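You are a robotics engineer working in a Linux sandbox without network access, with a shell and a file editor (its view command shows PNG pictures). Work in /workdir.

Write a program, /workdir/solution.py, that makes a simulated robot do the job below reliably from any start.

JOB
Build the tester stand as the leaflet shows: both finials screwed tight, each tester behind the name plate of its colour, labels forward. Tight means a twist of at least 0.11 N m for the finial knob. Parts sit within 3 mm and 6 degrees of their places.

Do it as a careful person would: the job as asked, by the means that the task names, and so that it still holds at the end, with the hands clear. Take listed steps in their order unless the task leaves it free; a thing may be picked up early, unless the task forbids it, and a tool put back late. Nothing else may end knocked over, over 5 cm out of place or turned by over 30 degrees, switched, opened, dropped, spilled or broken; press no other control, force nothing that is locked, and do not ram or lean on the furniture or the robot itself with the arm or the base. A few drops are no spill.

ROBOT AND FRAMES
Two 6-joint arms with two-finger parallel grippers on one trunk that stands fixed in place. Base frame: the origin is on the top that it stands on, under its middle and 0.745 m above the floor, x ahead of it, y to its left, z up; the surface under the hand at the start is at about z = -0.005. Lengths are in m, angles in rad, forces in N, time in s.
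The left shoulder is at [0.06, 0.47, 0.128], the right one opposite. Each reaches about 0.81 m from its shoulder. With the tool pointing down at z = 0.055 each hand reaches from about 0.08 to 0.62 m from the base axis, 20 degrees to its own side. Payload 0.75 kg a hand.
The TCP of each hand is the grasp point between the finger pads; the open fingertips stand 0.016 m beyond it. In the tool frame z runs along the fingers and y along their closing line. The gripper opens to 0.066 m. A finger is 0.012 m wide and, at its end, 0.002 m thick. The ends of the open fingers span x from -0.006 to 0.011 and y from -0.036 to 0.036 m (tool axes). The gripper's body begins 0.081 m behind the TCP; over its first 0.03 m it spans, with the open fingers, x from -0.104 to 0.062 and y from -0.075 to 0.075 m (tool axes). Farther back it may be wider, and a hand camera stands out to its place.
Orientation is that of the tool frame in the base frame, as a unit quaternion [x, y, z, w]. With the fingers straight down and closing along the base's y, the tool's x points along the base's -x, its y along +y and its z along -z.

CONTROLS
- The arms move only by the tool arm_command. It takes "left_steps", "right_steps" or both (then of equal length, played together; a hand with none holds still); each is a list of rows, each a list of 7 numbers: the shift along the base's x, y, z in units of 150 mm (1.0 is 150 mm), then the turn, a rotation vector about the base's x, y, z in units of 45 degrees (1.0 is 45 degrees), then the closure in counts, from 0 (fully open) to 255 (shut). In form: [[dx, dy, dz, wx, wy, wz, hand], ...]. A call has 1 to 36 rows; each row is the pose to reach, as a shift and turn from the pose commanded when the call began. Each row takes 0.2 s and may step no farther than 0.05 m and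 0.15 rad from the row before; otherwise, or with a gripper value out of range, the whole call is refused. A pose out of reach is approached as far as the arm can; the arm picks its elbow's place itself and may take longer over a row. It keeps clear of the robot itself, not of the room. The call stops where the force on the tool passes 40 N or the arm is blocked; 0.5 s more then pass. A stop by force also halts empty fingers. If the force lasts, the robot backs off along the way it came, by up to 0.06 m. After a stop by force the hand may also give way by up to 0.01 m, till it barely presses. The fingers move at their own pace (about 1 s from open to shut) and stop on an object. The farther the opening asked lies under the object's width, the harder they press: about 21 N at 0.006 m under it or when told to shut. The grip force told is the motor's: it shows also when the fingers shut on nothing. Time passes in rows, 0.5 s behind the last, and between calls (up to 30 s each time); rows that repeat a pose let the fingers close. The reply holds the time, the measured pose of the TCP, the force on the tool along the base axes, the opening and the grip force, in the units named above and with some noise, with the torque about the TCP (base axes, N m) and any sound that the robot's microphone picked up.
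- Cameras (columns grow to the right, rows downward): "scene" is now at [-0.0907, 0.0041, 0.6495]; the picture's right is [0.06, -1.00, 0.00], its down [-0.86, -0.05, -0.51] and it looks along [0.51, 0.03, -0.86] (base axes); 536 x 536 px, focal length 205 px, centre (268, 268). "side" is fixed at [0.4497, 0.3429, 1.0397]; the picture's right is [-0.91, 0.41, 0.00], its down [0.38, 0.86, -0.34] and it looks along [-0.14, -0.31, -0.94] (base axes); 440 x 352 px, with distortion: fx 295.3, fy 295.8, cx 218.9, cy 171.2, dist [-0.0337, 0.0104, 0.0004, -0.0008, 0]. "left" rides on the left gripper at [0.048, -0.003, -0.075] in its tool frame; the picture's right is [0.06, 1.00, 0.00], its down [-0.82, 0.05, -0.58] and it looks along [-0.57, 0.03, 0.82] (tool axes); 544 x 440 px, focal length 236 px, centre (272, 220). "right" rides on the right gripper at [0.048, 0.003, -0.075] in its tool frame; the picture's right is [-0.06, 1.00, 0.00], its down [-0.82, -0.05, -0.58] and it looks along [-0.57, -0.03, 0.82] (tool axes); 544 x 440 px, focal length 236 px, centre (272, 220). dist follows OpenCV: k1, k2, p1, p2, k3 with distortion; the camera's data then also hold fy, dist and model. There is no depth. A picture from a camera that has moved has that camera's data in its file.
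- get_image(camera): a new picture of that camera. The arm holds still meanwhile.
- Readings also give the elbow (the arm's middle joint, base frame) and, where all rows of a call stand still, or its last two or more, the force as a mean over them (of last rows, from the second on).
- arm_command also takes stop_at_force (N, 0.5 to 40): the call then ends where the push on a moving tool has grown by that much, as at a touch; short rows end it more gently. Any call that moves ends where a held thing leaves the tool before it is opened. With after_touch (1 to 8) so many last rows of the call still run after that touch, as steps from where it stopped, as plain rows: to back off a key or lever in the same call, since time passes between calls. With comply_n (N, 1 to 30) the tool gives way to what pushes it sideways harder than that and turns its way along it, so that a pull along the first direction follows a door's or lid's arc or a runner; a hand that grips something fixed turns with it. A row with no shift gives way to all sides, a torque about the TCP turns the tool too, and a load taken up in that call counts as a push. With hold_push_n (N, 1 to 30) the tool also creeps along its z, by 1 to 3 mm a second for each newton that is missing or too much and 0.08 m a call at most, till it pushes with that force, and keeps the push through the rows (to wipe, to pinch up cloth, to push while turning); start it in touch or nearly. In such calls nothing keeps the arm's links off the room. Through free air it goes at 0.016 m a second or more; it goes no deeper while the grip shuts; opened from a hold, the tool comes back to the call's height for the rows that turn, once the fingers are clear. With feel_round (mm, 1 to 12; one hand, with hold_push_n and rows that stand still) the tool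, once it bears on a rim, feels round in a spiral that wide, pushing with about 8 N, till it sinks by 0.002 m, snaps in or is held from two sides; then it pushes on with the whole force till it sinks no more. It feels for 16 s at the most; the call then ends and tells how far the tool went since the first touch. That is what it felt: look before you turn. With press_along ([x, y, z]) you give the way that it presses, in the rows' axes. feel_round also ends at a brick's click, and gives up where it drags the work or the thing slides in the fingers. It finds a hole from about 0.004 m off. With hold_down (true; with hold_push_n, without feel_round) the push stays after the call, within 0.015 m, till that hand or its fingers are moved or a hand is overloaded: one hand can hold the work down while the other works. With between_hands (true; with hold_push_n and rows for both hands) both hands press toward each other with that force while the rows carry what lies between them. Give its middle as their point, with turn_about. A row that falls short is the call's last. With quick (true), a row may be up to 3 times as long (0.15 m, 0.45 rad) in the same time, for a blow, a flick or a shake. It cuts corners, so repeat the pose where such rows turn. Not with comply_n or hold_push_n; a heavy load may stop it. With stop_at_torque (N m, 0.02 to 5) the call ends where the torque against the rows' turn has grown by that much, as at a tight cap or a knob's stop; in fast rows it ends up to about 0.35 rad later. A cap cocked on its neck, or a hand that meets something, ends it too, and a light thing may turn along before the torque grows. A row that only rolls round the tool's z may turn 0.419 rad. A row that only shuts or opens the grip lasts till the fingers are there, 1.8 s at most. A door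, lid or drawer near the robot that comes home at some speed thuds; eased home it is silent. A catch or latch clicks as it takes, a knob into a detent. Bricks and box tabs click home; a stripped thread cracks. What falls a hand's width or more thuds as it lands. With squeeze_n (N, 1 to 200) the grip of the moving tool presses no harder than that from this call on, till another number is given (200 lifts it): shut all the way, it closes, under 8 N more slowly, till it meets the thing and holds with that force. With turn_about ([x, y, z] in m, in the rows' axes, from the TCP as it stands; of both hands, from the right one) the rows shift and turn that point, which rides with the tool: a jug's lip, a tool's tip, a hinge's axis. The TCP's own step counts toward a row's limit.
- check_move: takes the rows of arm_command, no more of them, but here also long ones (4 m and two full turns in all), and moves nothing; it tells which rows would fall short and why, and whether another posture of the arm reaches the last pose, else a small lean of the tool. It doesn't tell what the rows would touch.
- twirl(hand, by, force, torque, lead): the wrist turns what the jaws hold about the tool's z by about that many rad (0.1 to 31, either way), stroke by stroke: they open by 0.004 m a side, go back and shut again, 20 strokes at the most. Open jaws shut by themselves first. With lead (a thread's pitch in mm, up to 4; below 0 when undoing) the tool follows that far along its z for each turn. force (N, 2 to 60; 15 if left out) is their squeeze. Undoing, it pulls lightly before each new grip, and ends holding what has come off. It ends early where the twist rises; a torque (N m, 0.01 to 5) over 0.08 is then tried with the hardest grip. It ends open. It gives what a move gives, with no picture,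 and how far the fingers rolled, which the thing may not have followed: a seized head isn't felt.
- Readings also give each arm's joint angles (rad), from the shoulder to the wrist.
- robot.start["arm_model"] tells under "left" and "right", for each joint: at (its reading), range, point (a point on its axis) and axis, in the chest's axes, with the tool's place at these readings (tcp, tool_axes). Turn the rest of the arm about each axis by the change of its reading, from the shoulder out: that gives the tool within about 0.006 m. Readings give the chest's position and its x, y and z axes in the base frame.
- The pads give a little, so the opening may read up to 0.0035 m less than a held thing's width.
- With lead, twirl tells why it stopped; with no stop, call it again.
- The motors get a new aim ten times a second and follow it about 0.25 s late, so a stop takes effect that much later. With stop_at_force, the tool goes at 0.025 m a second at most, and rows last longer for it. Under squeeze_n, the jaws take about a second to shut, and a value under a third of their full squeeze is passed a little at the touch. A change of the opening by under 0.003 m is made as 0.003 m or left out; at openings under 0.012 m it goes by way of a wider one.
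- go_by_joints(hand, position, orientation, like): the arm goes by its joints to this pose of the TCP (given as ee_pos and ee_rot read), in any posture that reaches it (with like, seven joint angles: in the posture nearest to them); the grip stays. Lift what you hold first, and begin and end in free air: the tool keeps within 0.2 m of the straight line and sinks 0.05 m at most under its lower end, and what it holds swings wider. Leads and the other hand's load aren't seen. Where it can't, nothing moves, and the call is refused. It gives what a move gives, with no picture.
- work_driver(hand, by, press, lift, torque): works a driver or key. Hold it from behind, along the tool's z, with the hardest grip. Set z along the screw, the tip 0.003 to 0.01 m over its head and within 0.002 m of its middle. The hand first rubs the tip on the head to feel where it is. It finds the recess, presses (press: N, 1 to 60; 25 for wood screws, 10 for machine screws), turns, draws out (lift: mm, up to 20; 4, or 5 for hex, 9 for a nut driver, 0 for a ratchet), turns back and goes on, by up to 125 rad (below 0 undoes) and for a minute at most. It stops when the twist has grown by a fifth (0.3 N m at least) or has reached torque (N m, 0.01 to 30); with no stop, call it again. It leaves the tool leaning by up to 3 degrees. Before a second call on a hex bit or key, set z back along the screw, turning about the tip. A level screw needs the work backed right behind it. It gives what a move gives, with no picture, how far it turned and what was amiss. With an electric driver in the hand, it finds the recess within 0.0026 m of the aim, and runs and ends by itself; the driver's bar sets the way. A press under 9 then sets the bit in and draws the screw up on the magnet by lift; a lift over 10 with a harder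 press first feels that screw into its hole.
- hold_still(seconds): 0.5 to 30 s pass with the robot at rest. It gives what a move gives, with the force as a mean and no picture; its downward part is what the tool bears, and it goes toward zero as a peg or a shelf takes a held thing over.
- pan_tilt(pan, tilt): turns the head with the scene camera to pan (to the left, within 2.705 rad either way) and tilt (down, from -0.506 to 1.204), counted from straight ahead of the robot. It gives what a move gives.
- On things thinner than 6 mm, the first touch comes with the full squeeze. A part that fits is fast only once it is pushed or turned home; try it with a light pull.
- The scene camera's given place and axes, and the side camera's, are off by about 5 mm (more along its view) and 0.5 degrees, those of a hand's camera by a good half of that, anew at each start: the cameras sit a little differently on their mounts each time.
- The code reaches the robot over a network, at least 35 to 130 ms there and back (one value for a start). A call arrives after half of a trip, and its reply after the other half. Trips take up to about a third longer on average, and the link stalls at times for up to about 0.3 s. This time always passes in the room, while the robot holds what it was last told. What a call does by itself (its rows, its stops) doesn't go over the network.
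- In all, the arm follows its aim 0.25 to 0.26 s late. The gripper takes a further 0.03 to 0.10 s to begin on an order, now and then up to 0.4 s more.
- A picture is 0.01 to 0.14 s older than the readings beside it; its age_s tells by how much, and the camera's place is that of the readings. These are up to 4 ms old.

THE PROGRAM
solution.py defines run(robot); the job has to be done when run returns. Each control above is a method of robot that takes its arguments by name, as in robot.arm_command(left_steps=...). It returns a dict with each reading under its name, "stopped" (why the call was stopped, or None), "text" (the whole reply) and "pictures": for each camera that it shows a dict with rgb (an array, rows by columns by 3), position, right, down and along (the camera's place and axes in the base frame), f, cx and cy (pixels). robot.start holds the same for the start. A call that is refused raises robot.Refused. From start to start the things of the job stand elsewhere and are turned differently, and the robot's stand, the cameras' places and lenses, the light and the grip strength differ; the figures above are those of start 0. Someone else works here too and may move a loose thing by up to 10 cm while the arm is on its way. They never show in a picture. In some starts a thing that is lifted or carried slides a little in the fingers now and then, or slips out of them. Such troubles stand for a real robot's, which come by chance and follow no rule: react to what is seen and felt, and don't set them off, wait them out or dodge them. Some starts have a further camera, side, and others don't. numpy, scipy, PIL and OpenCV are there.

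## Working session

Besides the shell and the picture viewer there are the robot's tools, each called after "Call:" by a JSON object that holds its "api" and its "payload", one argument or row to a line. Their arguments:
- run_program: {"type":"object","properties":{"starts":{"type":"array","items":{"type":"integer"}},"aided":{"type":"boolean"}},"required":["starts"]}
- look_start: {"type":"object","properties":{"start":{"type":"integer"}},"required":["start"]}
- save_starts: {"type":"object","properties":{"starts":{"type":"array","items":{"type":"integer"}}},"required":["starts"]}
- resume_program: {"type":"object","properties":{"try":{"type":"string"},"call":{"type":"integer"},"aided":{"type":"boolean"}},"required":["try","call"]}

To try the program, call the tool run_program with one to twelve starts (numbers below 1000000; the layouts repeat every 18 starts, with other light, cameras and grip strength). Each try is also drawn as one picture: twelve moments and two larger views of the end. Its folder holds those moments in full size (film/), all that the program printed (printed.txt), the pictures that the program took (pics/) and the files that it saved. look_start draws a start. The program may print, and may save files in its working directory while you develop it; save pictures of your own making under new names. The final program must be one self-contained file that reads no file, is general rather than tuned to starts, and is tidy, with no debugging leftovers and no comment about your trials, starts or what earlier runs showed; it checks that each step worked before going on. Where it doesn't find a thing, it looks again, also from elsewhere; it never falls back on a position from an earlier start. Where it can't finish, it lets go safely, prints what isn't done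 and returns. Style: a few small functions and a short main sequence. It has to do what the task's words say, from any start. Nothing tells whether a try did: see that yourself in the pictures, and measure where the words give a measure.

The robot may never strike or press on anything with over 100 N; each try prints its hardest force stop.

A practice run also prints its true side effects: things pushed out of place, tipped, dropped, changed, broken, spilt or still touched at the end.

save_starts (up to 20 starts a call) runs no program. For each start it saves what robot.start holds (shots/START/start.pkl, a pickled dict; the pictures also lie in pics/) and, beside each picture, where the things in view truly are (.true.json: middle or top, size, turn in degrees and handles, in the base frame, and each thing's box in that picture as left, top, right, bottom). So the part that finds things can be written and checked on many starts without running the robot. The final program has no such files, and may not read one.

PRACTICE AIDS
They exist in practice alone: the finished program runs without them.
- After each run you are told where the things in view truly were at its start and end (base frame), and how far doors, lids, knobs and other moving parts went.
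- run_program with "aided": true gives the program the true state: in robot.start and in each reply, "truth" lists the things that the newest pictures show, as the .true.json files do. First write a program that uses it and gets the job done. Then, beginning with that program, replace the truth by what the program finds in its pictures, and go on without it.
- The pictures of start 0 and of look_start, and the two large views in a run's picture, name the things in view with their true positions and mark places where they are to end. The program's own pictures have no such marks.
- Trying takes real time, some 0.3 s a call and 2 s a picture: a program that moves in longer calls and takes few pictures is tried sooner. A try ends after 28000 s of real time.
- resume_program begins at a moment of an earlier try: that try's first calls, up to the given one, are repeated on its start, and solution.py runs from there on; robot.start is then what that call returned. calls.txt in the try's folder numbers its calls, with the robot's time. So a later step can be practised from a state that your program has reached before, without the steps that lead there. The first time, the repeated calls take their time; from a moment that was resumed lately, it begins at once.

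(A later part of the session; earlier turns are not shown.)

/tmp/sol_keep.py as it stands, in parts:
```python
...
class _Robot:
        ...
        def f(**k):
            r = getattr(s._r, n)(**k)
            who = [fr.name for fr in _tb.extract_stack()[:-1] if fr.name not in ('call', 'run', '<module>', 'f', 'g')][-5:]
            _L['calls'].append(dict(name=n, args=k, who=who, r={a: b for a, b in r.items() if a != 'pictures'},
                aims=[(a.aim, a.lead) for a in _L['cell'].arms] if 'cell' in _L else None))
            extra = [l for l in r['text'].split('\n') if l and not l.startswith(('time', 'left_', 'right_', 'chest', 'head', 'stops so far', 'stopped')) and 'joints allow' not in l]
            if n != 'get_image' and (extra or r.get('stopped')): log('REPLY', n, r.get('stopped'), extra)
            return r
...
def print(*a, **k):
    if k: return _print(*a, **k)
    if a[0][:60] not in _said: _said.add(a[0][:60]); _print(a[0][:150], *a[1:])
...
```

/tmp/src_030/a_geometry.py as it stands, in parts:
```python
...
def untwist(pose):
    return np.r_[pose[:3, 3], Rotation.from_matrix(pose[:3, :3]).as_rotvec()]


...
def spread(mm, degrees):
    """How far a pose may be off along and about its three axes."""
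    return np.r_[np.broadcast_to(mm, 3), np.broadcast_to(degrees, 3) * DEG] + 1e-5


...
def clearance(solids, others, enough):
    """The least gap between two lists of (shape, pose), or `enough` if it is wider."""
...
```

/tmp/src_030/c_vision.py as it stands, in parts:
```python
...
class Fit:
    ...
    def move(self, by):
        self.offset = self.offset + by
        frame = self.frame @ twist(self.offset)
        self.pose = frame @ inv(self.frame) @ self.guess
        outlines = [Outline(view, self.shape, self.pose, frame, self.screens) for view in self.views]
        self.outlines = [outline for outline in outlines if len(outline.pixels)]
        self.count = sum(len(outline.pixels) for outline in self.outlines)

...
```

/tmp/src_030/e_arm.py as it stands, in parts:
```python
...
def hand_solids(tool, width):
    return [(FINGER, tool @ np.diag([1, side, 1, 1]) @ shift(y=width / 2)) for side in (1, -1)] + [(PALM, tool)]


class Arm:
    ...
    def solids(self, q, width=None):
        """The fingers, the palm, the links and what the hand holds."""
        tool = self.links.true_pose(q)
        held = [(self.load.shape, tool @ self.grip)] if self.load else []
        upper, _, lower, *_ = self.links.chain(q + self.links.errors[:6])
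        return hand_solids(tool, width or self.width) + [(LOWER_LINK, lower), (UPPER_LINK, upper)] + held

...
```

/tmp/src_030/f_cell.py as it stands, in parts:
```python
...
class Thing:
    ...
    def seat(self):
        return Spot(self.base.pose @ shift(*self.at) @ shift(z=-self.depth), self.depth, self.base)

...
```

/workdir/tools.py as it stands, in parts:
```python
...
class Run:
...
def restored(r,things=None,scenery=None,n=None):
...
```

View /workdir/v/a.png

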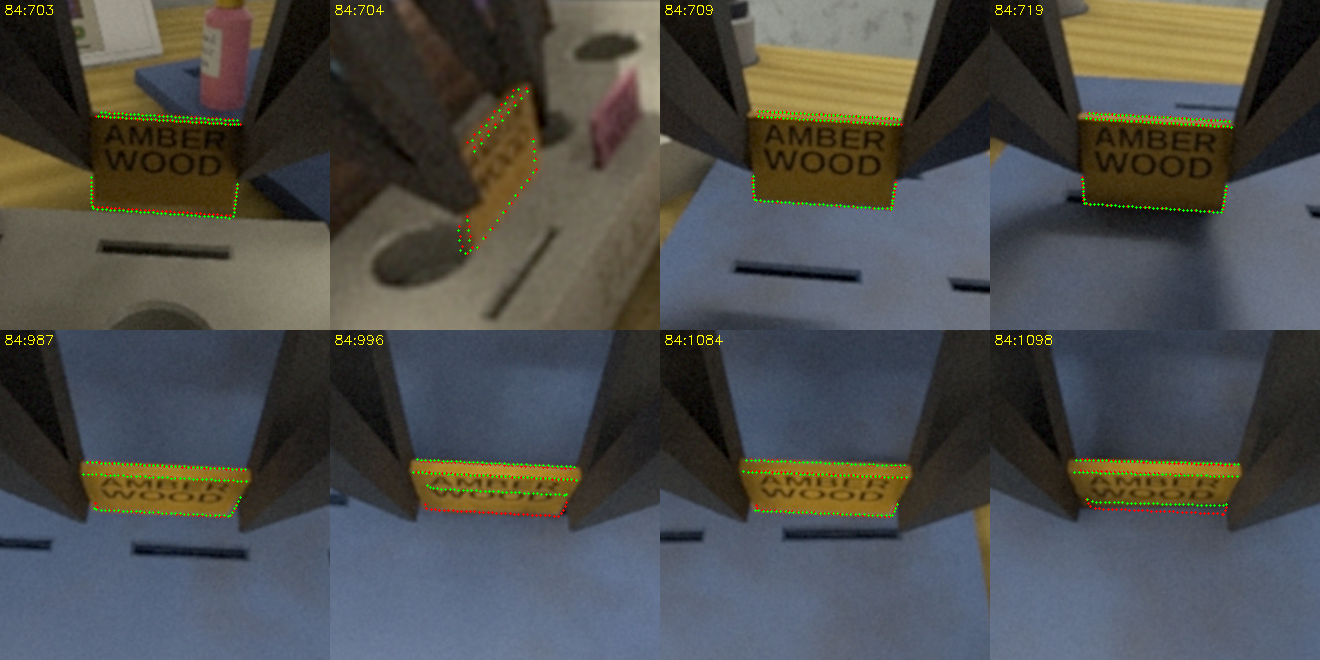

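```bash
cd /workdir && cat src/g_finding.py src/h_survey.py
```

```text
# ---------------------------------------------------------------- finding things

TRAY_SLOTS = {POST: ("right", [(-75, 100), (75, 100)]), HEADER: ("left", [(0, 106)]),
              PLATE: ("left", [(-72, -41), (0, -41), (72, -41), (-40, -106), (40, -106)])}
LEAST_SCORE, SURE_SCORE = 0.33, 0.5


def best_fit(shape, guesses, views, slack, screens=()):
    return max((Fit(shape, guess, views, slack, screens) for guess in guesses), key=lambda fit: fit.quality)


def find_large(shape, view, around, reach, angles, height_slack=0.):
    """The best fit of an upright shape within reach of a point."""
    poses, shifts = [shift(*around) @ turn(z=angle) for angle in angles], grid(reach, 6)
    scores = sweep(shape, poses, shifts, [view], 0.7, 200)
    guesses = [shift(*shifts[scores[i].argmax()]) @ poses[i] for i in np.argsort(-scores.max(1))[:6]]
    return best_fit(shape, guesses, [view], spread([4, 4, height_slack], [0, 0, 2]))


def surface_height(cell, points, *but):
    """Height of the table, mat, plinth or riser that would bear a thing at each point."""
    height = np.full(len(points), cell.table)
    for shape, pose in cell.solids(*but):
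        if shape in (PLINTH, RISER, *MATS.values()):
            over = shape.distance(apply(inv(pose), points) * [1, 1, 0] + shape.middle) < 6
            height[over] = np.maximum(height[over], pose[2, 3] + 2 * shape.middle[2])
    return height


def resting(shape, attitude):
    """The pose in which a shape rests on the origin in this attitude."""
    x, y, _ = apply(attitude, shape.middle)
    return shift(-x, -y, -apply(attitude, shape.points)[:, 2].min()) @ attitude


def attitudes(shape, step):
    """The ways in which a shape can stand, and those in which it can lie."""
    headings = [turn(z=angle) for angle in range(0, 360, step)]
    standing = {TESTER: [turn()], CUP: [turn()], FINIAL: [turn(), turn(x=180)], RISER: headings,
                POST: headings[:180 // step], PLATE: headings[:180 // step]}
    rolls = (90,) if shape in ROUND else {POST: (0, 90), HEADER: ()}.get(shape, (0,))
    return standing.get(shape, []), [level @ turn(x=-90) @ turn(z=roll) for level, roll in product(headings, rolls)]


def looseness(shape, pose, is_sunk):
    """The slack of a thing in a slot, or of one that slides and swivels but hardly tilts."""
    if is_sunk:
        return spread([2.5, 2.5, 4], 0) if shape is FINIAL else spread([1.5, 1.5, 0.5], [1, 1, 0.7])
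    up = abs(pose[2, :3])
    return spread(2.5 - 1.5 * up, (1 + 3 * up) * [1, 1, shape not in ROUND])


def likely_poses(cell, thing, poses, views):
    """The four shifts of these poses over the table that the views bear out best."""
    step, blur = (3, 0.7) if thing.shape.radius < 30 else (4, 1.5)
    found = []
    for tile in grid((288, 528), 96) + (320, -20, 0):
        shifts = tile + grid(48, step)
        shifts[:, 2] = surface_height(cell, shifts, thing)
        scores = sweep(thing.shape, poses, shifts, views, blur, 40, cell.solids(thing), [thing.hue])
        found.append(np.c_[scores.max(0), scores.argmax(0), shifts])
    found = np.vstack(found)
    for _ in range(4):
        best = found[found[:, 0].argmax()]
        yield shift(*best[2:]) @ poses[int(best[1])]
        found = found[norm(found[:, 2:4] - best[2:4], axis=1) > 20]


def showing(cell, thing, pose, views):
    """The nearest views that would show the thing at this pose."""
    core = apply(pose, thing.shape.core)
    views = [view for view in views if view.sees(core, cell.solids(thing)).mean() > 0.4]
    far = {view: norm(view.pose[:3, 3] - core[0]) for view in views}
    views.sort(key=far.get)
    return views[:2] + [view for view in views[2:6] if far[view] < 1.35 * far[views[1]]]


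def hole_evidence(pose, views):
    """How far the views bear out that a finial's dark hole lies where this pose has it."""
    darkness = []
    for view in views:
        if unit(apply(inv(pose), view.pose[:3, 3]))[2] < -0.45:
            hole, face = sample(view.tone, view.project(apply(pose, [circle(0, 0, 0, r) for r in (1.3, 7)]))).mean(2)
            darkness.append(np.clip(np.percentile(face, 10) - np.median(hole) - 0.1, -0.15, 0.2))
    return np.mean(darkness or [0 if is_upright(pose) else -0.02])


def name_evidence(pose, views):
    """How far the views bear out that a lying plate's top is lettered and its foot blank."""
    bands = apply(pose, [grid((14, 3), 1.5)[:, [0, 2, 1]] + (0, 0, z) for z in (22, 5)])
    darkness = [np.diff(sample(view.tone, view.project(bands)).mean((1, 2))) for view in views]
    return np.clip(np.mean(darkness or [0]), -0.15, 0.1) * (not is_upright(pose))


def confirm(cell, thing, guesses, views, is_sunk=False, least=LEAST_SCORE):
    """Takes the guess for the thing's pose at which outline and colour fit best. Gives its score, or 0."""
    best, shape, others = 0, thing.shape, cell.solids(thing)
    evidence = {FINIAL: hole_evidence, PLATE: name_evidence}.get(shape, lambda *_: 0)
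    for guess in guesses:
        near, pivot = showing(cell, thing, guess, views), guess if is_sunk else guess @ shift(*shape.middle)
        fit = Fit(shape, guess, near, looseness(shape, guess, is_sunk), others, pivot)
        colour = sum(view.likeness(apply(fit.pose, [shape.core]), thing.hue)[0] for view in near) / (len(near) + 0.1)
        score = (fit.quality + evidence(fit.pose, near)) * min(1, colour / 0.35)
        is_free = all(other.distance(apply(inv(at) @ fit.pose, [shape.middle])) > -3 for other, at in others)
        log("   ", thing.name, "colour %.2f q %.2f score %.2f" % (colour, fit.quality, score * is_free), len(near), fit.pose[:3, 3], fit.pose[2, 2].round(2))  # LOG
        if is_free and score > max(best, least):
            best, thing.pose = score, fit.pose
    return best


def lookalikes(cell, thing):
    """The poses that are easily mistaken for the one that a loose thing is thought to have."""
    x, y, z = apply(thing.pose, thing.shape.middle)
    if thing.shape is FINIAL:
        ways_up = product(set(surface_height(cell, circle(x, y, 0, 12), thing)), sum(attitudes(FINIAL, 20), []))
        return [shift(x, y, floor) @ resting(FINIAL, attitude) for floor, attitude in ways_up]
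    reversed_pose = shift(x, y, z) @ turn(z=180) @ shift(-x, -y, -z) @ thing.pose
    return [reversed_pose] if thing.shape is RISER or not is_upright(thing.pose) else []


def recognise(cell, thing, views, margin=0.06):
    """Confirms a thing where it is thought to be, whichever way round it is there. Gives its score, or 0."""
    others = [] if thing.sunk else lookalikes(cell, thing)
    score = confirm(cell, thing, [thing.pose], views, thing.sunk, LEAST_SCORE * (0.8 if thing.sunk else 1))
    score = confirm(cell, thing, others, views, least=max(LEAST_SCORE, score + margin)) or score
    if thing is cell.riser and thing.is_done:
        thing.pose = thing.seat.pose
    if score and thing.shape is TESTER and is_upright(thing.pose):
        thing.pose = thing.pose @ turn(z=read_label(cell, thing, thing.pose, views))
    return score


def find_loose(cell, thing, views, least):
    """Looks all over the table for a thing that stands or lies loose."""
    score = 0
    for group in attitudes(thing.shape, 10):
        if group and (score < SURE_SCORE or thing.last_pose is not None):
            guesses = likely_poses(cell, thing, [resting(thing.shape, one) for one in group], views)
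            score = confirm(cell, thing, guesses, views, least=max(score, least)) or score
    if score:
        thing.sunk, thing.holder = 0, None
    return score


def slots(cell, thing):
    """The slots that the trays have for things of this shape."""
    side, places = TRAY_SLOTS.get(thing.shape, ("left", []))
    return [Spot(dict(cell.scenery)[MATS[side]] @ shift(x, y, 14 - SLOT_DEPTH), SLOT_DEPTH, None) for x, y in places]


def find(cell, thing, views):
    """Looks for a thing in the slots of its tray, in its seat and loose. Gives its score, or 0."""
    spots = slots(cell, thing) + ([thing.seat] if thing.base.pose is not None else [])
    score = confirm(cell, thing, [spot.pose for spot in spots], views, is_sunk=True)
    if score:
        _, thing.sunk, thing.holder = min(spots, key=lambda spot: norm(spot.pose - thing.pose))
    may_be_empty_slot = thing.shape is PLATE and not thing.holder and thing.last_pose is not None
    if not score or may_be_empty_slot:
        score = find_loose(cell, thing, views, max(score, LEAST_SCORE)) or score
    return score and max(recognise(cell, thing, views, margin=0), LEAST_SCORE)


def read_label(cell, tester, pose, views):
    """The angle from a tester's front, at this pose, to where the views show its label.

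    The label shows against the glass in those colours that the glass holds back. Its face tells
    roughly where it is and its edges finely; from afar, blur widens it and a small angle counts less.
    """
    angles = np.arange(-180, 180, 1.)
    outward = np.c_[np.sin(angles * DEG), -np.cos(angles * DEG), 0 * angles]
    points = apply(pose, 15 * outward[:, None] + np.outer([20, 57, *range(27, 52, 3)], UP))
    covered = np.cos((angles[:, None] - angles) * DEG) > np.cos(LABEL_SPAN * DEG)
    tint = cv2.cvtColor(np.float32([[[tester.hue, 1, 1]]]), cv2.COLOR_HSV2RGB).ravel()
    score, edges = 0.4 * np.exp(-(angles / 15) ** 2), []
    for view in views:
        eye = apply(inv(pose), view.pose[:3, 3]) - 40 * UP
        facing = (outward * unit(eye * [1, 1, 0] - 15 * outward)).sum(1)
        seen = view.sees(points.reshape(-1, 3), cell.solids(tester)).reshape(len(angles), -1)
        pale = sample(view.tone, view.project(points)) @ ((1 - tint) / sum(1 - tint) - 0.7 * tint / sum(tint))
        rise = np.median(((np.roll(pale, -2, 0) - np.roll(pale, 2, 0)) * seen)[:, 2:], 1)
        face = (np.tanh(5 * (np.median(pale[:, 2:], 1)[:, None] - pale[:, :2])) - 0.25) * seen[:, :2]
        weight, is_clear = np.maximum(facing - 0.5, 0) * norm(eye[:2]) * 1e4 / norm(eye) ** 3, seen.mean(1) > 0.7
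        score += covered @ (weight * is_clear * face.mean(1))
        for side in (1, -1):
            edge, trust, clear = np.roll([side * rise, weight, is_clear], side * LABEL_SPAN, 1)
            score += 45 * trust * np.tanh(5 * edge)
            edges.append((edge, trust * clear, side * (norm(eye) / 200 - 1)))
    best, near, offsets, weights = score.argmax(), np.arange(-10, 11), [0], [1e-3]
    for edge, trust, widening in edges:
        edge = edge.take(best + near, mode="wrap")
        offsets.append(np.average(near, weights=np.maximum(edge - 0.6 * edge.max(), 1e-9)) + widening)
        weights.append(trust[best] * np.tanh(5 * max(edge.max(), 0)))
    angle = angles[best] + np.average(offsets, weights=weights)
    log("label", angles[best], angle.round(1), score.max().round(1))  # LOG
    is_far = all(norm((view.pose - pose)[:3, 3]) > 270 for view in views)
    return angle * (0.6 if is_far and abs(angle) < 8 else 1)


def refit(cell, thing, views, slack, frame=None):
    """A thing's pose by these views, or None if they show too little of it. A seated riser counts as plinth."""
    parts = (thing, cell.riser) if thing is cell.plinth and cell.riser.is_done else (thing,)
    shape = PLINTH_AND_RISER if len(parts) > 1 else thing.shape
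    fit = Fit(shape, thing.pose, views, slack, cell.solids(*parts) + cell.loads(), frame)
    return fit.pose if fit.quality > 0.42 and fit.count > 40 else None


def track(cell, thing, views, slack):
    """Corrects a thing's pose from views that show enough of it."""
    pose = refit(cell, thing, views, slack)
    if pose is not None:
        cell.move(thing, pose)
    return pose is not None


def align(cell, view):
    """Corrects a view's camera so that it shows the plinth where that is known to be."""
    pose = refit(cell, cell.plinth, [view], spread(2, 0.3), view.pose)
    if pose is not None:
        view.correct(cell.plinth.pose @ inv(pose) @ view.pose)
    return pose is not None


# ---------------------------------------------------------------- the first look round

# Camera stands: distance, swing, tilt and roll, after the point looked at where there is one.
CALIBRATION_STANDS = [(340, 0, 10, 0), (340, 50, 15, 0), (350, -50, 20, 30), (360, 0, 25, -80), (330, 0, 10, 110), (380, 20, 35, 10)]
SURVEY_STANDS = {
    "left": [((300, 260, 0), 350, 30, 0), ((300, 260, 0), 350, -30, 0), ((450, 200, 0), 370, 20, 10),
             ((300, 360, 0), 300, 25, 15)],
    "right": [((200, -230, 0), 350, 20, -20), ((420, -230, 0), 360, -20, 0), ((480, -380, 0), 370, 0, 5),
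              ((330, -330, 0), 350, 60, -5), ((300, -450, 0), 370, -80, 10), ((330, -300, 0), 400, -70, 22)]}
FACING_ROBOT = range(-120, -59, 2)


def find_plinth(cell):
    """Finds the plinth roughly in the head's picture, which it returns."""
    for pan in (0., 0.3, -0.3):
        view = cell.overview(pan)
        fit = find_large(PLINTH, view, (300, 0, -5), (170, 200), range(0, 360, 5), height_slack=6)
        if fit.quality > 0.5:
            cell.move(cell.plinth, fit.pose)
            return view
    raise Trouble("the plinth is not to be seen")


def sight_plinth(cell, view, slack):
    fit = Fit(PLINTH, cell.plinth.pose, [view], slack, frame=view.pose)
    if fit.quality < 0.55 or fit.count < 120:
        return []
    doubt = inv(fit.information + 1e-6 * np.eye(6)) + np.diag(spread(0.3, 0.06) ** 2)
    return [(view, inv(fit.pose) @ view.pose, np.linalg.cholesky(inv(doubt)).T)]


def calibrate(cell, sightings):
    """Solves for the arms' errors and the plinth's pose from (view, camera on plinth, weights)."""
    start = cell.plinth.pose

    def misfit(unknown):
        for arm, share in zip(cell.arms, unknown[4:].reshape(2, -1)):
            arm.links.errors = share * ERROR_SIZES
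        cell.plinth.pose = start @ shift(*unknown[:3] * 30) @ turn(z=unknown[3] * 3)
        return np.concatenate([unknown] + [weights @ untwist(inv(view.arm.camera(view.q)) @ cell.plinth.pose @ seen)
                                           for view, seen, weights in sightings])

    known = np.concatenate([np.zeros(4)] + [arm.links.errors / ERROR_SIZES for arm in cell.arms])
    return misfit(least_squares(misfit, known, method="lm", max_nfev=200).x)[len(known):].reshape(-1, 6)


def look_round(cell):
    """Calibrates both arms on the plinth and returns their views of the whole table."""
    sightings, views = [], []
    for arm in cell.arms:
        for stand in CALIBRATION_STANDS * 2:
            if sum(view.arm is arm for view, *_ in sightings) < len(CALIBRATION_STANDS):
                views.append(arm.look_at(apply(cell.plinth.pose, PLINTH.middle * 2), *stand))
                sightings += sight_plinth(cell, views[-1], spread(8, 3.5))
                calibrate(cell, sightings)
        for target, *stand in SURVEY_STANDS[arm.side]:
            views.append(arm.look_at(target, *stand))
            sightings += sight_plinth(cell, views[-1], spread(3, 0.7))
        arm.park()
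        tops = [sample(view.rgb, view.project(apply(view.pose @ inv(seen), [grid((120, 80), 10) + [0, 0, 32]])))[0]
                for view, seen, _ in sightings if view.arm is arm]
        if len(tops) < 5:
            raise Trouble(f"the {arm.side} camera does not make out the plinth")
        arm.white = np.percentile(np.vstack(tops[:5]), 60, axis=0).astype(np.float32)
    log("calibration", calibrate(cell, sightings).std(1).round(1))  # LOG
    calibrate(cell, sightings)
    for view in views:
        view.correct(view.arm.camera(view.q))
    return views


def survey(cell):
    """Finds the furniture and the parts; a part that is not found keeps no pose."""
    cell.scenery = cell.body + [(UNEXPLORED, shift())]
    for arm in cell.arms:
        arm.follow([arm.q + [0, -0.2, 0.15, 0, -0.05, 0]], step=20)
    for arm in cell.arms:
        arm.park()
    overview = find_plinth(cell)
    first_guess = cell.plinth.pose
    table = find_large(TABLE, overview, (310, 0, first_guess[2, 3]), (120, 160), range(-105, -74)).pose
    cell.scenery.append((WALLS, table))
    views = look_round(cell)
    correction = cell.plinth.pose @ inv(first_guess)
    overview.correct(correction @ overview.pose)
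    cell.scenery, cell.table = cell.body + [(WALLS, correction @ table)], cell.plinth.pose[2, 3]
    for shape, x, y in ((LEAFLET, 530, 0), (MATS["left"], 330, 270), (MATS["right"], 330, -290)):
        rough = find_large(shape, overview, (x, y, cell.table), 150, FACING_ROBOT)
        cell.scenery.append((shape, Fit(shape, rough.pose, views, spread([5, 5, 0], [0, 0, 1]), cell.solids()).pose))
    find_missing(cell, views)
    log('SURVEY', cell)  # LOG
    if any(part.pose is None for part in cell.parts):
        take_stock(cell)


def inspect(cell, thing, views):
    """Adds two close views of the place where a thing is thought to be; unless they show it, it is lost."""
    core, close = apply(thing.pose, thing.shape.core), []
    arm = min(cell.arms, key=lambda arm: abs(norm(core[0] - arm.links.shoulder) - 330))
    with suppress(Trouble):
        for swing in (-35, 35):
            close.append(arm.look_at(core, 200 + thing.shape.radius, swing, 15))
    arm.park()
    views += close
    if not recognise(cell, thing, close, margin=0):
        cell.lose(thing, thing.pose)
    log("INSPECTED", thing.name, thing.pose is not None)  # LOG


def find_missing(cell, views):
    """Looks for the parts that have no pose, the large ones first, and inspects the doubtful finds."""
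    for _ in range(3):
        missing = sorted((part for part in cell.parts if part.pose is None), key=lambda part: -part.shape.radius)
        scores = [find(cell, part, views) for part in missing]
        doubtful = [part for part, score in zip(missing, scores) if score and (score < SURE_SCORE or not is_upright(part.pose))]
        if not doubtful:
            return
        for part in doubtful:
            if part.pose is not None:
                inspect(cell, part, views)


def take_stock(cell):
    """Looks at the whole table afresh, and finds what is lost or no longer where it was."""
    views = []
    for arm in cell.arms:
        arm.other.park()
        stands = [(apply(cell.plinth.pose, (0, 0, 60)), 340, swing, 20) for swing in (-45, 0, 45)] + SURVEY_STANDS[arm.side]
        stands += [((*pose[:2, 3], 20), 290, swing, 10) for (_, pose), swing in product(cell.lost(), (-50, 50))
                   if pose[1, 3] * arm.sign > -80][:4]
        for target, *stand in stands:
            with suppress(Trouble):
                views.append(arm.look_at(target + RNG.normal(size=3) * 15, *stand))
        arm.park()
    if not track(cell, cell.plinth, views, spread([3, 3, 1.5], [0, 0, 1])):
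        find_plinth(cell)
        if not track(cell, cell.plinth, views, spread(8, [0, 0, 2])):
            raise Trouble("the plinth is not to be seen")
    for part in cell.parts:
        if part.pose is not None:
            gave_trouble = part.failed_grips and not part.is_done
            if gave_trouble or showing(cell, part, part.pose, views) and not recognise(cell, part, views):
                inspect(cell, part, views)
    log("STOCK lost", [t.name for t in cell.things if t.pose is None])  # LOG
    find_missing(cell, views)
    log("STOCK missing", [t.name for t in cell.things if t.pose is None])  # LOG
```

```bash
cd /workdir && cat src/d_kinematics.py src/e_arm.py; cat dev.py | head -120; cat t49.py resume.py
```

```text
# ---------------------------------------------------------------- kinematics

UPPER_ARM, FOREARM, HAND_LENGTH = (59.6, 0., 300.), 300., 199.7
JOINT_RANGE = np.array([[-3.05, -1.81, 0.04, -3.05, 0.2, -3.05], [3.05, 1.22, 3.1, 3.05, 2.19, 3.05]])
# Usual sizes of an arm's errors: joint zeros, sag, base place, link lengths, camera mount.
ERROR_SIZES = np.r_[0.03, 0.015, 0.02, [0.05] * 3, [2e-5] * 4, [3.] * 3, [1.] * 2, spread(3, 0.3)]


def pointing(azimuth, tilt, roll=0.):
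    """A tool that points down, tilted towards an azimuth. Unrolled, its camera looks that way."""
    return turn(z=azimuth) @ turn(y=180 - tilt) @ turn(z=roll)


class Linkage:
    """An arm's geometry: as its motors read it, and with its calibrated errors."""

    def __init__(self, shoulder):
        self.shoulder = np.array(shoulder, float)
        self.errors = np.zeros(len(ERROR_SIZES))

    def chain(self, q, longer=(0, 0)):
        """Frames of the shoulder, elbow, forearm, wrist and tool."""
        shoulder = shift(*self.shoulder) @ turn(z=q[0] / DEG) @ turn(y=q[1] / DEG)
        elbow = shoulder @ twist([*np.add(UPPER_ARM, [0, 0, longer[0]]), 0, q[2] - np.pi / 2, 0])
        forearm = elbow @ twist([FOREARM + longer[1], 0, 0, q[3], 0, 0])
        wrist = forearm @ turn(y=q[4] / DEG + 90)
        return shoulder, elbow, forearm, wrist, wrist @ twist([0, 0, HAND_LENGTH, 0, 0, q[5]])

    def read_pose(self, q):
        return self.chain(q)[-1]

    def read_joints(self, pose):
        """The joint angles that read as this pose, elbow up; out of reach, the arm is stretched."""
        x, y, z = apply(pose, [0, 0, -HAND_LENGTH]) - self.shoulder
        upper, span = norm(UPPER_ARM), norm([x, y, z])
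        crank = np.arctan2(UPPER_ARM[0], UPPER_ARM[2])
        at_shoulder = np.arccos(np.clip((upper ** 2 + span ** 2 - FOREARM ** 2) / (2 * upper * span), -1, 1))
        bend = np.arccos(np.clip((span ** 2 - upper ** 2 - FOREARM ** 2) / (2 * upper * FOREARM), -1, 1))
        q = [np.arctan2(y, x), np.arctan2(np.hypot(x, y), z) - at_shoulder - crank, bend + crank]
        r = turn(y=90 - (q[1] + q[2]) / DEG) @ turn(z=-q[0] / DEG) @ pose
        return np.r_[q, np.arctan2(r[1, 2], -r[2, 2]), np.arccos(np.clip(r[0, 2], -1, 1)), np.arctan2(r[0, 1], -r[0, 0])]

    def true_pose(self, q):
        zeros, sag, base, longer, _ = np.split(self.errors, [6, 10, 13, 15])
        *joints, tool = self.chain(q)
        arms = [(joint[:2, axis], tool[:2, 3] - joint[:2, 3]) for joint, axis in zip(joints, (1, 1, 0, 1))]
        levers = [axis[1] * out[0] - axis[0] * out[1] for axis, out in arms]
        return shift(*base) @ self.chain(q + zeros + np.r_[0, sag * levers, 0], longer)[-1]

    def joints_for(self, pose, rounds=3):
        """The joint readings at which the tool truly has this pose."""
        wish = pose
        for _ in range(rounds):
            q = self.read_joints(wish) - self.errors[:6]
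            wish = moved(wish, difference(pose, self.true_pose(q)))
        return self.read_joints(wish) - self.errors[:6]

    def allows(self, q, margin=0.):
        """Whether the joints are in range, with the elbow well short of straight."""
        return q[2] > 0.5 + 2 * margin and (q > JOINT_RANGE[0] + margin).all() and (q < JOINT_RANGE[1] - margin).all()


# ---------------------------------------------------------------- an arm

OPEN = 66.
TRAVEL_GAP = 25.
FRICTION_LEAD = np.array([5, 11, 7, 1, 1.5, 4]) * 1e-3  # how far each joint trails its aim, rad
USUAL_SAG = np.array([0, -9, -7, 0, -6, 0]) * 1e-3  # how far the aims lie off to bear the arm's weight
UP = np.array([0., 0., 1.])
CLEAR_SIGHT = np.array([-0.33, 0, 0.94])  # the camera's ray that passes the fingertips, tool axes


def camera_pose(picture):
    axes = Rotation.from_matrix(np.c_[picture["right"], picture["down"], picture["along"]])
    return twist(np.r_[np.multiply(picture["position"], 1000), axes.as_rotvec()])


def hand_solids(tool, width):
    return [(FINGER, tool @ np.diag([1, side, 1, 1]) @ shift(y=width / 2)) for side in (1, -1)] + [(PALM, tool)]


class Arm:
    """Moves an arm by its true poses, making up for the give and friction of its joints."""

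    def __init__(self, cell, side, sign):
        self.cell, self.side, self.sign = cell, side, sign
        self.links = Linkage((60, 470 * sign, 128))
        self.home = self.links.read_joints(shift(290, 420 * sign, 300) @ pointing(0, 5))
        self.mount = inv(self.reading) @ camera_pose(cell.readings["pictures"][side])
        self.aim, self.sag, self.lead = self.q + USUAL_SAG, USUAL_SAG, np.zeros(6)
        self.opening, self.load, self.grip, self.first_grip = OPEN, None, None, None
        self.white = np.full(3, 180, np.float32)

    @property
    def reading(self):
        place, quaternion = (self.cell.readings[self.side + name] for name in ("_ee_pos", "_ee_rot"))
        return twist(np.r_[np.multiply(place, 1000), Rotation.from_quat(quaternion).as_rotvec()])

    @property
    def q(self):
        return self.links.read_joints(self.reading)

    @property
    def pose(self):
        return self.links.true_pose(self.q)

    @property
    def width(self):
        return 1000 * self.cell.readings[self.side + "_gripper_width"]

    @property
    def other(self):
        return self.cell.arms[self.sign > 0]

    def camera(self, q):
        return self.links.true_pose(q) @ self.mount @ twist(self.links.errors[-6:])

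    def bearing(self, point):
        x, y, _ = point - self.links.shoulder
        return np.arctan2(y, x) / DEG

    def solids(self, q, width=None):
        """The fingers, the palm, the links and what the hand holds."""
        tool = self.links.true_pose(q)
        held = [(self.load.shape, tool @ self.grip)] if self.load else []
        upper, _, lower, *_ = self.links.chain(q + self.links.errors[:6])
        return hand_solids(tool, width or self.width) + [(LOWER_LINK, lower), (UPPER_LINK, upper)] + held

    def between(self, a, b, step):
        """Joint angles from a to b, at most `step` apart for the tool."""
        move = difference(self.links.read_pose(b), self.links.read_pose(a))
        count = int(np.ceil(max(norm(move[:3]) / step, norm(move[3:]) / 0.14, abs(b - a).max() / 0.2)))
        stops = np.linspace(a, b, count + 1)
        return [b] if count < 2 else [q for pair in zip(stops, stops[1:]) for q in self.between(*pair, step)]

    def follow(self, path, step=40, rest=2):
        """Goes through a list of joint angles, then stands still for `rest` rows."""
        aims, last = [self.aim], self.q
        for q in path:
            moving = abs(q - last) > 2e-3
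            self.lead, last = np.where(moving, FRICTION_LEAD * np.sign(q - last), self.lead), np.where(moving, q, last)
            aims += self.between(aims[-1], np.clip(q + self.lead + self.sag, *JOINT_RANGE), step)
        self.command(aims[1:] + aims[-1:] * rest)

    def command(self, aims, **options):
        """Sends joint angles as rows. Tells whether a rising torque ended them; any other stop is a trouble."""
        for chunk in np.array_split(aims, 1 + (len(aims) - 1) // 36):
            start = self.links.read_pose(self.aim)
            moves = [difference(self.links.read_pose(q), start) / np.repeat([150, 45 * DEG], 3) for q in chunk]
            rows = [move.tolist() + [round(255 * (1 - self.opening / OPEN))] for move in moves]
            reply = self.cell.call("arm_command", **{self.side + "_steps": rows}, **options)
            self.aim, stop = chunk[-1], reply["stopped"] or "out of reach" * ("out of reach" in reply["text"])
            if stop:
                self.aim, self.sag, self.lead = self.q + USUAL_SAG, USUAL_SAG, np.zeros(6)
                if "torque" in stop:
                    return True
                raise Trouble(f"the {self.side} arm did not get there ({stop})")
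        return False

    def set_fingers(self, opening):
        self.opening = opening
        self.command([self.aim] * 6)

    def still_holds(self):
        self.set_fingers(0)
        return self.width > 0.7

    def roll(self, to, **options):
        """Turns the last joint alone."""
        angles = np.linspace(self.aim[5], to, 2 + int(abs(to - self.aim[5]) / 0.14))[1:]
        return self.command([np.r_[self.aim[:5], angle] for angle in angles], **options)

    def trim(self):
        """Measures the sag; the arm has to be in free air."""
        self.sag = self.aim - self.lead - self.q

    def slide(self, pose, step=15, rest=2):
        """Moves the tool in a straight line."""
        start = self.pose
        move = difference(pose, start)
        shares = np.linspace(0, 1, 2 + int(norm(move[:3]) / step))[1:]
        self.follow([self.links.joints_for(moved(start, move * share)) for share in shares], rest=rest)

    def approach(self, pose, point=(0, 0, 0), way=UP, within=0.6):
        """Comes down along `way` in ever shorter steps, till a point of the tool is where the pose puts it.

        The large joints stick when they reverse, so small misses are made up by leaning the tool.
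        """
        pivot, wrist = pose @ shift(*point), [0, 0, -HAND_LENGTH]
        for wanted in (30, 17, 9, 4, 1.5, 0.5, 0, 0, 0):
            self.trim()
            miss = difference(self.pose @ shift(*point), pivot)
            left = miss[2] / way[2]
            if left < 1.3 and norm(miss[:2]) < within and abs(miss[5]) < 0.7 * within * DEG:
                return
            if wanted < 2 or left > wanted + 3:
                x, y, _ = apply(self.pose, wrist) - apply(pose, wrist) - way * max(left, 0)
                lean = np.array([0, 0, 0, -y, x, 0]) / (apply(pose, wrist)[2] - pivot[2, 3])
                leaning = moved(pivot, lean * (norm(lean) < 0.8 * DEG)) @ inv(shift(*point))
                self.slide(shift(*way * np.clip(left, 0, wanted) + UP * np.clip(left, -1.5, 0)) @ leaning, step=5)

    def route(self, goal):
        """A way to these joint angles that keeps clear of everything, grown from both of its ends."""
        start, others = self.q, self.cell.obstacles(self)
        ends = [(q, self.cell.gap(self.solids(q), others, TRAVEL_GAP) - 2) for q in (start, goal)]

        def is_clear(a, b):
            for q in RNG.permutation(self.between(a, b, 20)):
                needed = min(TRAVEL_GAP - attempt / 30, *[gap + 60 * norm((q - end)[:3]) for end, gap in ends])
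                if self.cell.gap(self.solids(q), others, needed) < needed:
                    return False
            return True

        outward, inward = trees = [[start]], [[goal]]
        pairs = [(outward[0], inward[0])]
        for attempt in range(450):
            for one, other in pairs:
                if is_clear(one[-1], other[-1]):
                    return one[1:] + other[::-1]
            tree, far, wild = trees[attempt % 2], trees[1 - attempt % 2], attempt >= 10
            path, pairs = tree[RNG.integers(len(tree)) if wild else -1], []
            q = path[-1] + (far[0][0] - path[-1]) * RNG.random(6) * (wild and RNG.random() < 0.3)
            hop = 45 * UP + wild * RNG.normal(size=3) * 50
            q = self.links.read_joints(shift(*hop) @ self.links.read_pose(q))
            if self.links.allows(q, 0.11) and is_clear(path[-1], q):
                tree.append(path + [q])
                nearest = min(far, key=lambda other: norm((other[-1] - q) * [3, 3, 3, 1, 1, 0.3]))
                pairs = [(outward[-1], inward[-1]), (nearest, tree[-1]) if attempt % 2 else (tree[-1], nearest)]
        raise Trouble(f"no free way for the {self.side} arm")

    def travel(self, goal):
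        stops = [self.q] + self.route(goal)
        path = stops[:1] + [q for pair in zip(stops, stops[1:]) for q in self.between(*pair, 35)]
        self.follow(path[1:-1] + [goal + (path[-2] - goal) * share for share in (0.4, 0.1, 0)], step=48)
        self.trim()
        # An unusual sag means that the robot's aim is not quite where it is thought to be.
        self.sag = USUAL_SAG + np.clip(0.75 * (self.sag - USUAL_SAG), -0.015, 0.015)
        self.aim = self.q + self.lead + self.sag

    def park(self):
        if abs(self.q - self.home).max() > 0.1:
            self.travel(self.home)

    def photograph(self):
        picture = self.cell.robot.get_image(camera=self.side)["pictures"][self.side]
        q = self.links.read_joints(camera_pose(picture) @ inv(self.mount))
        fingers = hand_solids(self.links.true_pose(q), self.width)[:2]
        view = View(picture, self.camera(q), fingers + self.other.solids(self.other.q)[:5])
        view.arm, view.q = self, q
        return view

    def look_at(self, points, distance, swing=0., tilt=0., roll=0., avoid=(), face=None):
        """A picture of some points, from a free stand near the one given that shows most of them."""
        others, points = self.cell.obstacles(self), np.atleast_2d(points)
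        target, self.opening = points.mean(0), OPEN
        for attempt in range(800):
            far, side, lean, spin = [distance, swing, tilt, roll] + RNG.normal(size=4) * [4, 4, 2, 4] * attempt ** 0.5
            tool = pointing(self.bearing(target) + side, lean, spin)
            q = self.links.joints_for(shift(*target - apply(tool, self.mount[:3, 3] + far * CLEAR_SIGHT)) @ tool, 0)
            if self.links.allows(q, 0.1) and lean < 55:
                eye, body = self.camera(q)[:3, 3], self.solids(q, OPEN)
                sights = points + 35 * unit(eye - points)
                hidden = np.any([shape.hides(apply(inv(pose), eye), apply(inv(pose), sights), 3)
                                 for shape, pose in others if shape is not UNEXPLORED], axis=0)
                hidden |= face is not None and abs(unit(eye - target) @ face) < 0.5
                if (hidden.mean() <= attempt / 400 and self.cell.gap(body, others, TRAVEL_GAP) >= TRAVEL_GAP
                        and clearance(body, avoid, 45) >= 45):
                    self.travel(q)
                    return self.photograph()
        raise Trouble(f"the {self.side} camera cannot get a view")


# ================= practice-only logging
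import pickle as _pk, time as _tm, traceback as _tb, sys as _sys
np.set_printoptions(precision=2, suppress=True, linewidth=170)
_L = dict(calls=[], views=[], fits=[], notes=[]); _T0 = _tm.process_time(); _W0 = _tm.time()
_logf = open('log.txt', 'w')
def _tp(t): return shift(*np.array(t['centre']) * 1000) @ turn(z=t['yaw'])
def log(*a):
    if a[0] == 'SURVEY':
        c = a[1]; _L['survey'] = ([(t.name, _name(t.shape), t.pose, t.sunk) for t in c.things], _sol(c.scenery), len(_L['calls']))
        a = ('SURVEY missing', [t.name for t in c.things if t.pose is None], 'finials', [(t.pose[:3, 3].round(), t.pose[2, 2].round()) for t in c.finials if t.pose is not None])
    if a[0] == 'STATE':
        c = a[1]; _L.setdefault('states', []).append((len(_L['calls']), a[2].name, [(t.pose, t.sunk, c.things.index(t.holder) if t.holder else None, t.is_tight) for t in c.things])); return
    if a[0] in ('SEEN', 'HELD'):
        if a[1].shape in (FINIAL, PLINTH): return
        c = _L['cell']; T = _L['calls'][-1]['r'].get('truth')
        if not T: return
        _L['tp'] = ([t for t in T if t['name'] == 'display plinth'] + [_L.get('tp') or [t for t in _L['st'] if t['name'] == 'display plinth'][0]])[0]
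        mine = inv(c.plinth.pose @ shift(z=16)) @ a[2] @ shift(*a[1].shape.middle)
        t = min(T, key=lambda t: norm((inv(_tp(_L['tp'])) @ _tp(t) - mine)[:3, 3])); true = inv(_tp(_L['tp'])) @ _tp(t)
        a = (a[0], a[1].name, '|', t['name'], true[:3, 3].round(1), 'tilt', t['tilt'], 'err', (mine - true)[:3, 3].round(1), 'yaw err %.1f' % heading(inv(true) @ mine))
    print(f"[{len(_L['calls'])}]", *a, file=_logf, flush=True)
def _name(sh):
    for k, v in globals().items():
        if v is sh: return k
    for k, v in MATS.items():
        if v is sh: return f"MATS['{k}']"
def _sol(l): return [(_name(s), p) for s, p in l if _name(s)]
class _Robot:
    def __init__(s, r): s._r = r; s.start = r.start; s.Refused = r.Refused
    def __getattr__(s, n):
        def f(**k):
            r = getattr(s._r, n)(**k)
            who = [fr.name for fr in _tb.extract_stack()[:-1] if fr.name not in ('call', 'run', '<module>', 'f', 'g')][-5:]
            _L['calls'].append(dict(name=n, args=k, who=who, r={a: b for a, b in r.items() if a != 'pictures'},
                aims=[(a.aim, a.lead) for a in _L['cell'].arms] if 'cell' in _L else None))
            extra = [l for l in r['text'].split('\n') if l and not l.startswith(('time', 'left_', 'right_', 'chest', 'head', 'stops so far', 'stopped')) and 'joints allow' not in l]
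            if n != 'get_image' and (extra or r.get('stopped')): log('REPLY', n, r.get('stopped'), extra)
            return r
        return f
_vi = View.__init__
def _v(s, picture, pose, screens=()):
    _vi(s, picture, pose, screens); s.n = len(_L['calls'])
    _L['views'].append(dict(n=s.n, pic={k: v for k, v in picture.items() if k != 'rgb'}, pose=pose, screens=_sol(screens)))
View.__init__ = _v
_fi = Fit.__init__
def _f(s, shape, guess, views, slack, screens=(), frame=None):
    _fi(s, shape, guess, views, slack, screens, frame)
    who = _sys._getframe(1).f_code.co_name
    _L['fits'].append(dict(n=len(_L['calls']), who=who, shape=_name(shape), guess=guess, views=[(v.n, v.pose) for v in views], slack=slack, screens=_sol(screens), frame=frame, pose=s.pose, quality=s.quality, count=s.count))
    if not who.startswith('<'): log('fit', len(_L['fits']) - 1, who, _name(shape), 'q %.2f n %d' % (s.quality, s.count), 'moved', difference(s.pose, guess) / spread(1, 1))
Fit.__init__ = _f
_ci = Cell.__init__
def _c(s, robot): _ci(s, robot); _L['cell'] = s
Cell.__init__ = _c
_ti = Trouble.__init__
def _t(s, *a): _ti(s, *a); log('TROUBLE', *a, [fr.name for fr in _tb.extract_stack()[:-1]][-5:])
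Trouble.__init__ = _t
_ts = take_stock
class _Enough(Exception): pass
def take_stock(cell):
    todo = [p for p in cell.parts if not p.is_done][:1]; _L.setdefault('progress', []).append([p.name for p in todo])
    if todo and _L['progress'][-4:] == [[todo[0].name]] * 4:
        print('DEV SKIPS ' + todo[0].name); log('TROUBLE skip', todo[0].name)
        if len(cell.parts) < 12 or todo[0] is cell.riser: raise _Enough()
        cell.parts = [p for p in cell.parts if todo[0] not in (p, p.base) and not (p is cell.header and todo[0] in cell.posts)]
    _ts(cell)
_print = print; _said = set()
def print(*a, **k):
    if k: return _print(*a, **k)
    if a[0][:60] not in _said: _said.add(a[0][:60]); _print(a[0][:150], *a[1:])
_run = run
def run(robot):
    _L['st'] = robot.start.get('truth')
    try: _run(_Robot(robot))
    except Exception as e: log(_tb.format_exc()); print('CRASH', repr(e))
    finally:
        c = _L.pop('cell'); _L['errors'] = [a.links.errors for a in c.arms]; _L['mounts'] = [a.mount for a in c.arms]; _L['whites'] = [a.white for a in c.arms]
        _L['things'] = [(t.name, _name(t.shape), t.pose) for t in c.things]; _L['scenery'] = _sol(c.scenery)
        _L['start'] = {a: b for a, b in robot.start.items() if a != 'pictures'}
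        _L['start']['pictures'] = {n: {k: v for k, v in p.items() if k != 'rgb'} for n, p in robot.start['pictures'].items()}
        log('END cpu %.0f wall %.0f sim %.0f pics %d' % (_tm.process_time() - _T0, _tm.time() - _W0, c.readings['time'], len(_L['views'])))
        _pk.dump(_L, open('log.pkl', 'wb'))
# t49.py run start name call [seat]: why no grip in the state at a call
from t8 import *
r=Run(*sys.argv[1:3]);c=restored(r);st=[s for s in r.states if s[0]<=int(sys.argv[4])][-1]
for t,(p,s,h,ti) in zip(c.things,st[2]): t.pose,t.sunk,t.holder,t.is_tight=p,s,(None if h is None else c.things[h]),ti
t=[t for t in c.things if sys.argv[3] in t.name][0];sp=t.seat if len(sys.argv)>5 else t.spot
for x in sorted(why(c,t,sp),key=lambda x:-x[6]-5*sum(x[3]))[:14]: print(x[0],x[1][1:],''.join('xo'[bool(b)] for b in x[3]),*x[4:])
sheet([topview(c,[(t.shape,sp.pose)])],1)
# resume.py RUN START CALL [extra.py]: appends the logged state at CALL (a STATE point) to solution.py, for resume_program
import sys,pickle,base64,zlib
from tools import *
r=Run(sys.argv[1],sys.argv[2]);n=int(sys.argv[3]);st=[s for s in r.states if s[0]<=n][-1];print('state at',st[0],st[1])
if hasattr(r,'whites'): W=r.whites
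else:
    W=[]
    for s in('left','right'):
        T=[(r.view(f['views'][0][0]),f['pose']) for f in r.fits if f['who']=='sight_plinth' and f['quality']>.55 and s in r.files[f['views'][0][0]]][:5]
        W.append(np.percentile(np.vstack([sample(v.rgb,v.project(apply(p,[grid((120,80),10)+[0,0,32]])))[0] for v,p in T]),60,axis=0).astype('f4'))
if int(sys.argv[1])>19: A=[a for a,_ in r.calls[n]['aims']]
else:
    A=[]
    for s,K in zip(('left','right'),r.links):
        C=K.read_pose(K.read_joints(eepose(r.start,s))+USUAL_SAG)
        for c in r.calls[:n]:
            w=c['args'].get(s+'_steps')
            if w: C=eepose(c['r'],s) if c['r']['stopped'] else moved(C,np.array(w[-1][:6])*np.repeat([150,np.pi/4],3))
        A.append(K.read_joints(C))
L=lambda x:None if x is None else np.asarray(x).tolist()
D=dict(aims=[L(a) for a in A],errors=[L(e) for e in r.errors],mounts=[L(m) for m in r.mounts],whites=[L(w) for w in W],scenery=[(a,L(p)) for a,p in r.survey[1]],table=float(r.survey[0][0][2][2,3]),things=[(L(p),*x) for p,*x in st[2]])
open('solution.py','a').write('''
_R = %r
_ri = _Robot.__init__
def _r(s, r):
    _ri(s, r); p = dict(position=[0,0,0], right=[1,0,0], down=[0,1,0], along=[0,0,1])
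    s.start = dict(r.hold_still(seconds=0.5), pictures=dict(left=p, right=p)); _L['st'] = r.get_image(camera='scene').get('truth')
_Robot.__init__ = _r
def survey(c):
    for a, e, m, w in zip(c.arms, _R['errors'], _R['mounts'], _R['whites']): a.links.errors, a.mount, a.white = np.array(e), np.array(m), np.array(w, 'f4')
    for a, q in zip(c.arms, _R['aims']): a.aim = np.array(q); a.trim()
    c.scenery, c.table = [(eval(a), np.array(p)) for a, p in _R['scenery']], _R['table']
    for t, (p, t.sunk, h, t.is_tight) in zip(c.things, _R['things']): t.pose, t.holder = None if p is None else np.array(p), None if h is None else c.things[h]
    log('SURVEY', c)
'''%D+(open(sys.argv[4]).read() if len(sys.argv)>4 else ''))
```

```bash
cd /workdir && cat > t71.py <<'E'
from tools import *
r=Run(31,84);n=704;c=restored(r,n=n);st=[s for s in r.states if s[0]<=n][-1]
for t,(p,s,h,ti) in zip(c.things,st[2]): t.pose,t.sunk,t.holder,t.is_tight=p,s,(None if h is None else c.things[h]),ti
t=[t for t in c.things if 'amber plate' in t.name][0];a=c.arms[0];a.load=t
F=[f for f in r.fits if f['n']==n and f['who']=='<genexpr>']
c.move(c.plinth,[f for f in r.fits if f['n']==n and f['who']=='refit'][0]['pose'])
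goal=t.seat.pose
names={id(x.pose):x.name for x in c.things}
for nm,P in [('guess',F[0]['guess'])]+[(str(round(f['quality'],2)),f['pose']) for f in F]:
    grip=inv(a.pose)@P;tool=goal@inv(grip)
    print(nm,untwist(inv(F[0]['guess'])@P)/spread(1,1), 'tool in plate',inv(grip)[:3,3])
    for i,h in enumerate(hand_solids(tool,a.width)):
        g=sorted((round(clearance([h],[s],20),1),names.get(id(s[1]),'scenery')) for s in c.solids())[:2]
        print('   ',i,g)
E
python3 t71.py
```

```text
guess [-0.  0.  0.  0. -0. -0.] tool in plate [-0.    3.47 30.39]
    0 [(np.float64(2.7), 'plinth'), (np.float64(19.2), 'blue plate')]
    1 [(np.float64(2.7), 'plinth'), (20, 'amber tester')]
    2 [(np.float64(5.9), 'finial of the left post'), (np.float64(6.6), 'blue plate')]
0.65 [ 0.23  0.78 -0.17  4.47 -0.37  0.15] tool in plate [-0.02  5.08 30.26]
    0 [(np.float64(2.6), 'plinth'), (np.float64(14.5), 'blue plate')]
    1 [(np.float64(2.8), 'plinth'), (np.float64(18.7), 'blue plate')]
    2 [(np.float64(-5.5), 'finial of the left post'), (np.float64(-3.9), 'left post')]
0.65 [ 0.26  0.8  -0.17  4.47 -0.38  0.15] tool in plate [-0.04  5.05 30.26]
    0 [(np.float64(2.6), 'plinth'), (np.float64(14.5), 'blue plate')]
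    1 [(np.float64(2.8), 'plinth'), (np.float64(18.7), 'blue plate')]
    2 [(np.float64(-5.5), 'finial of the left post'), (np.float64(-3.9), 'left post')]
0.69 [ 0.28  1.43 -0.43  7.17 -0.55 -0.06] tool in plate [ 0.    5.88 30.33]
    0 [(np.float64(2.7), 'plinth'), (np.float64(11.8), 'blue plate')]
    1 [(np.float64(3.1), 'plinth'), (np.float64(17.2), 'blue plate')]
    2 [(np.float64(-5.5), 'finial of the left post'), (np.float64(-4.4), 'header card')]
```

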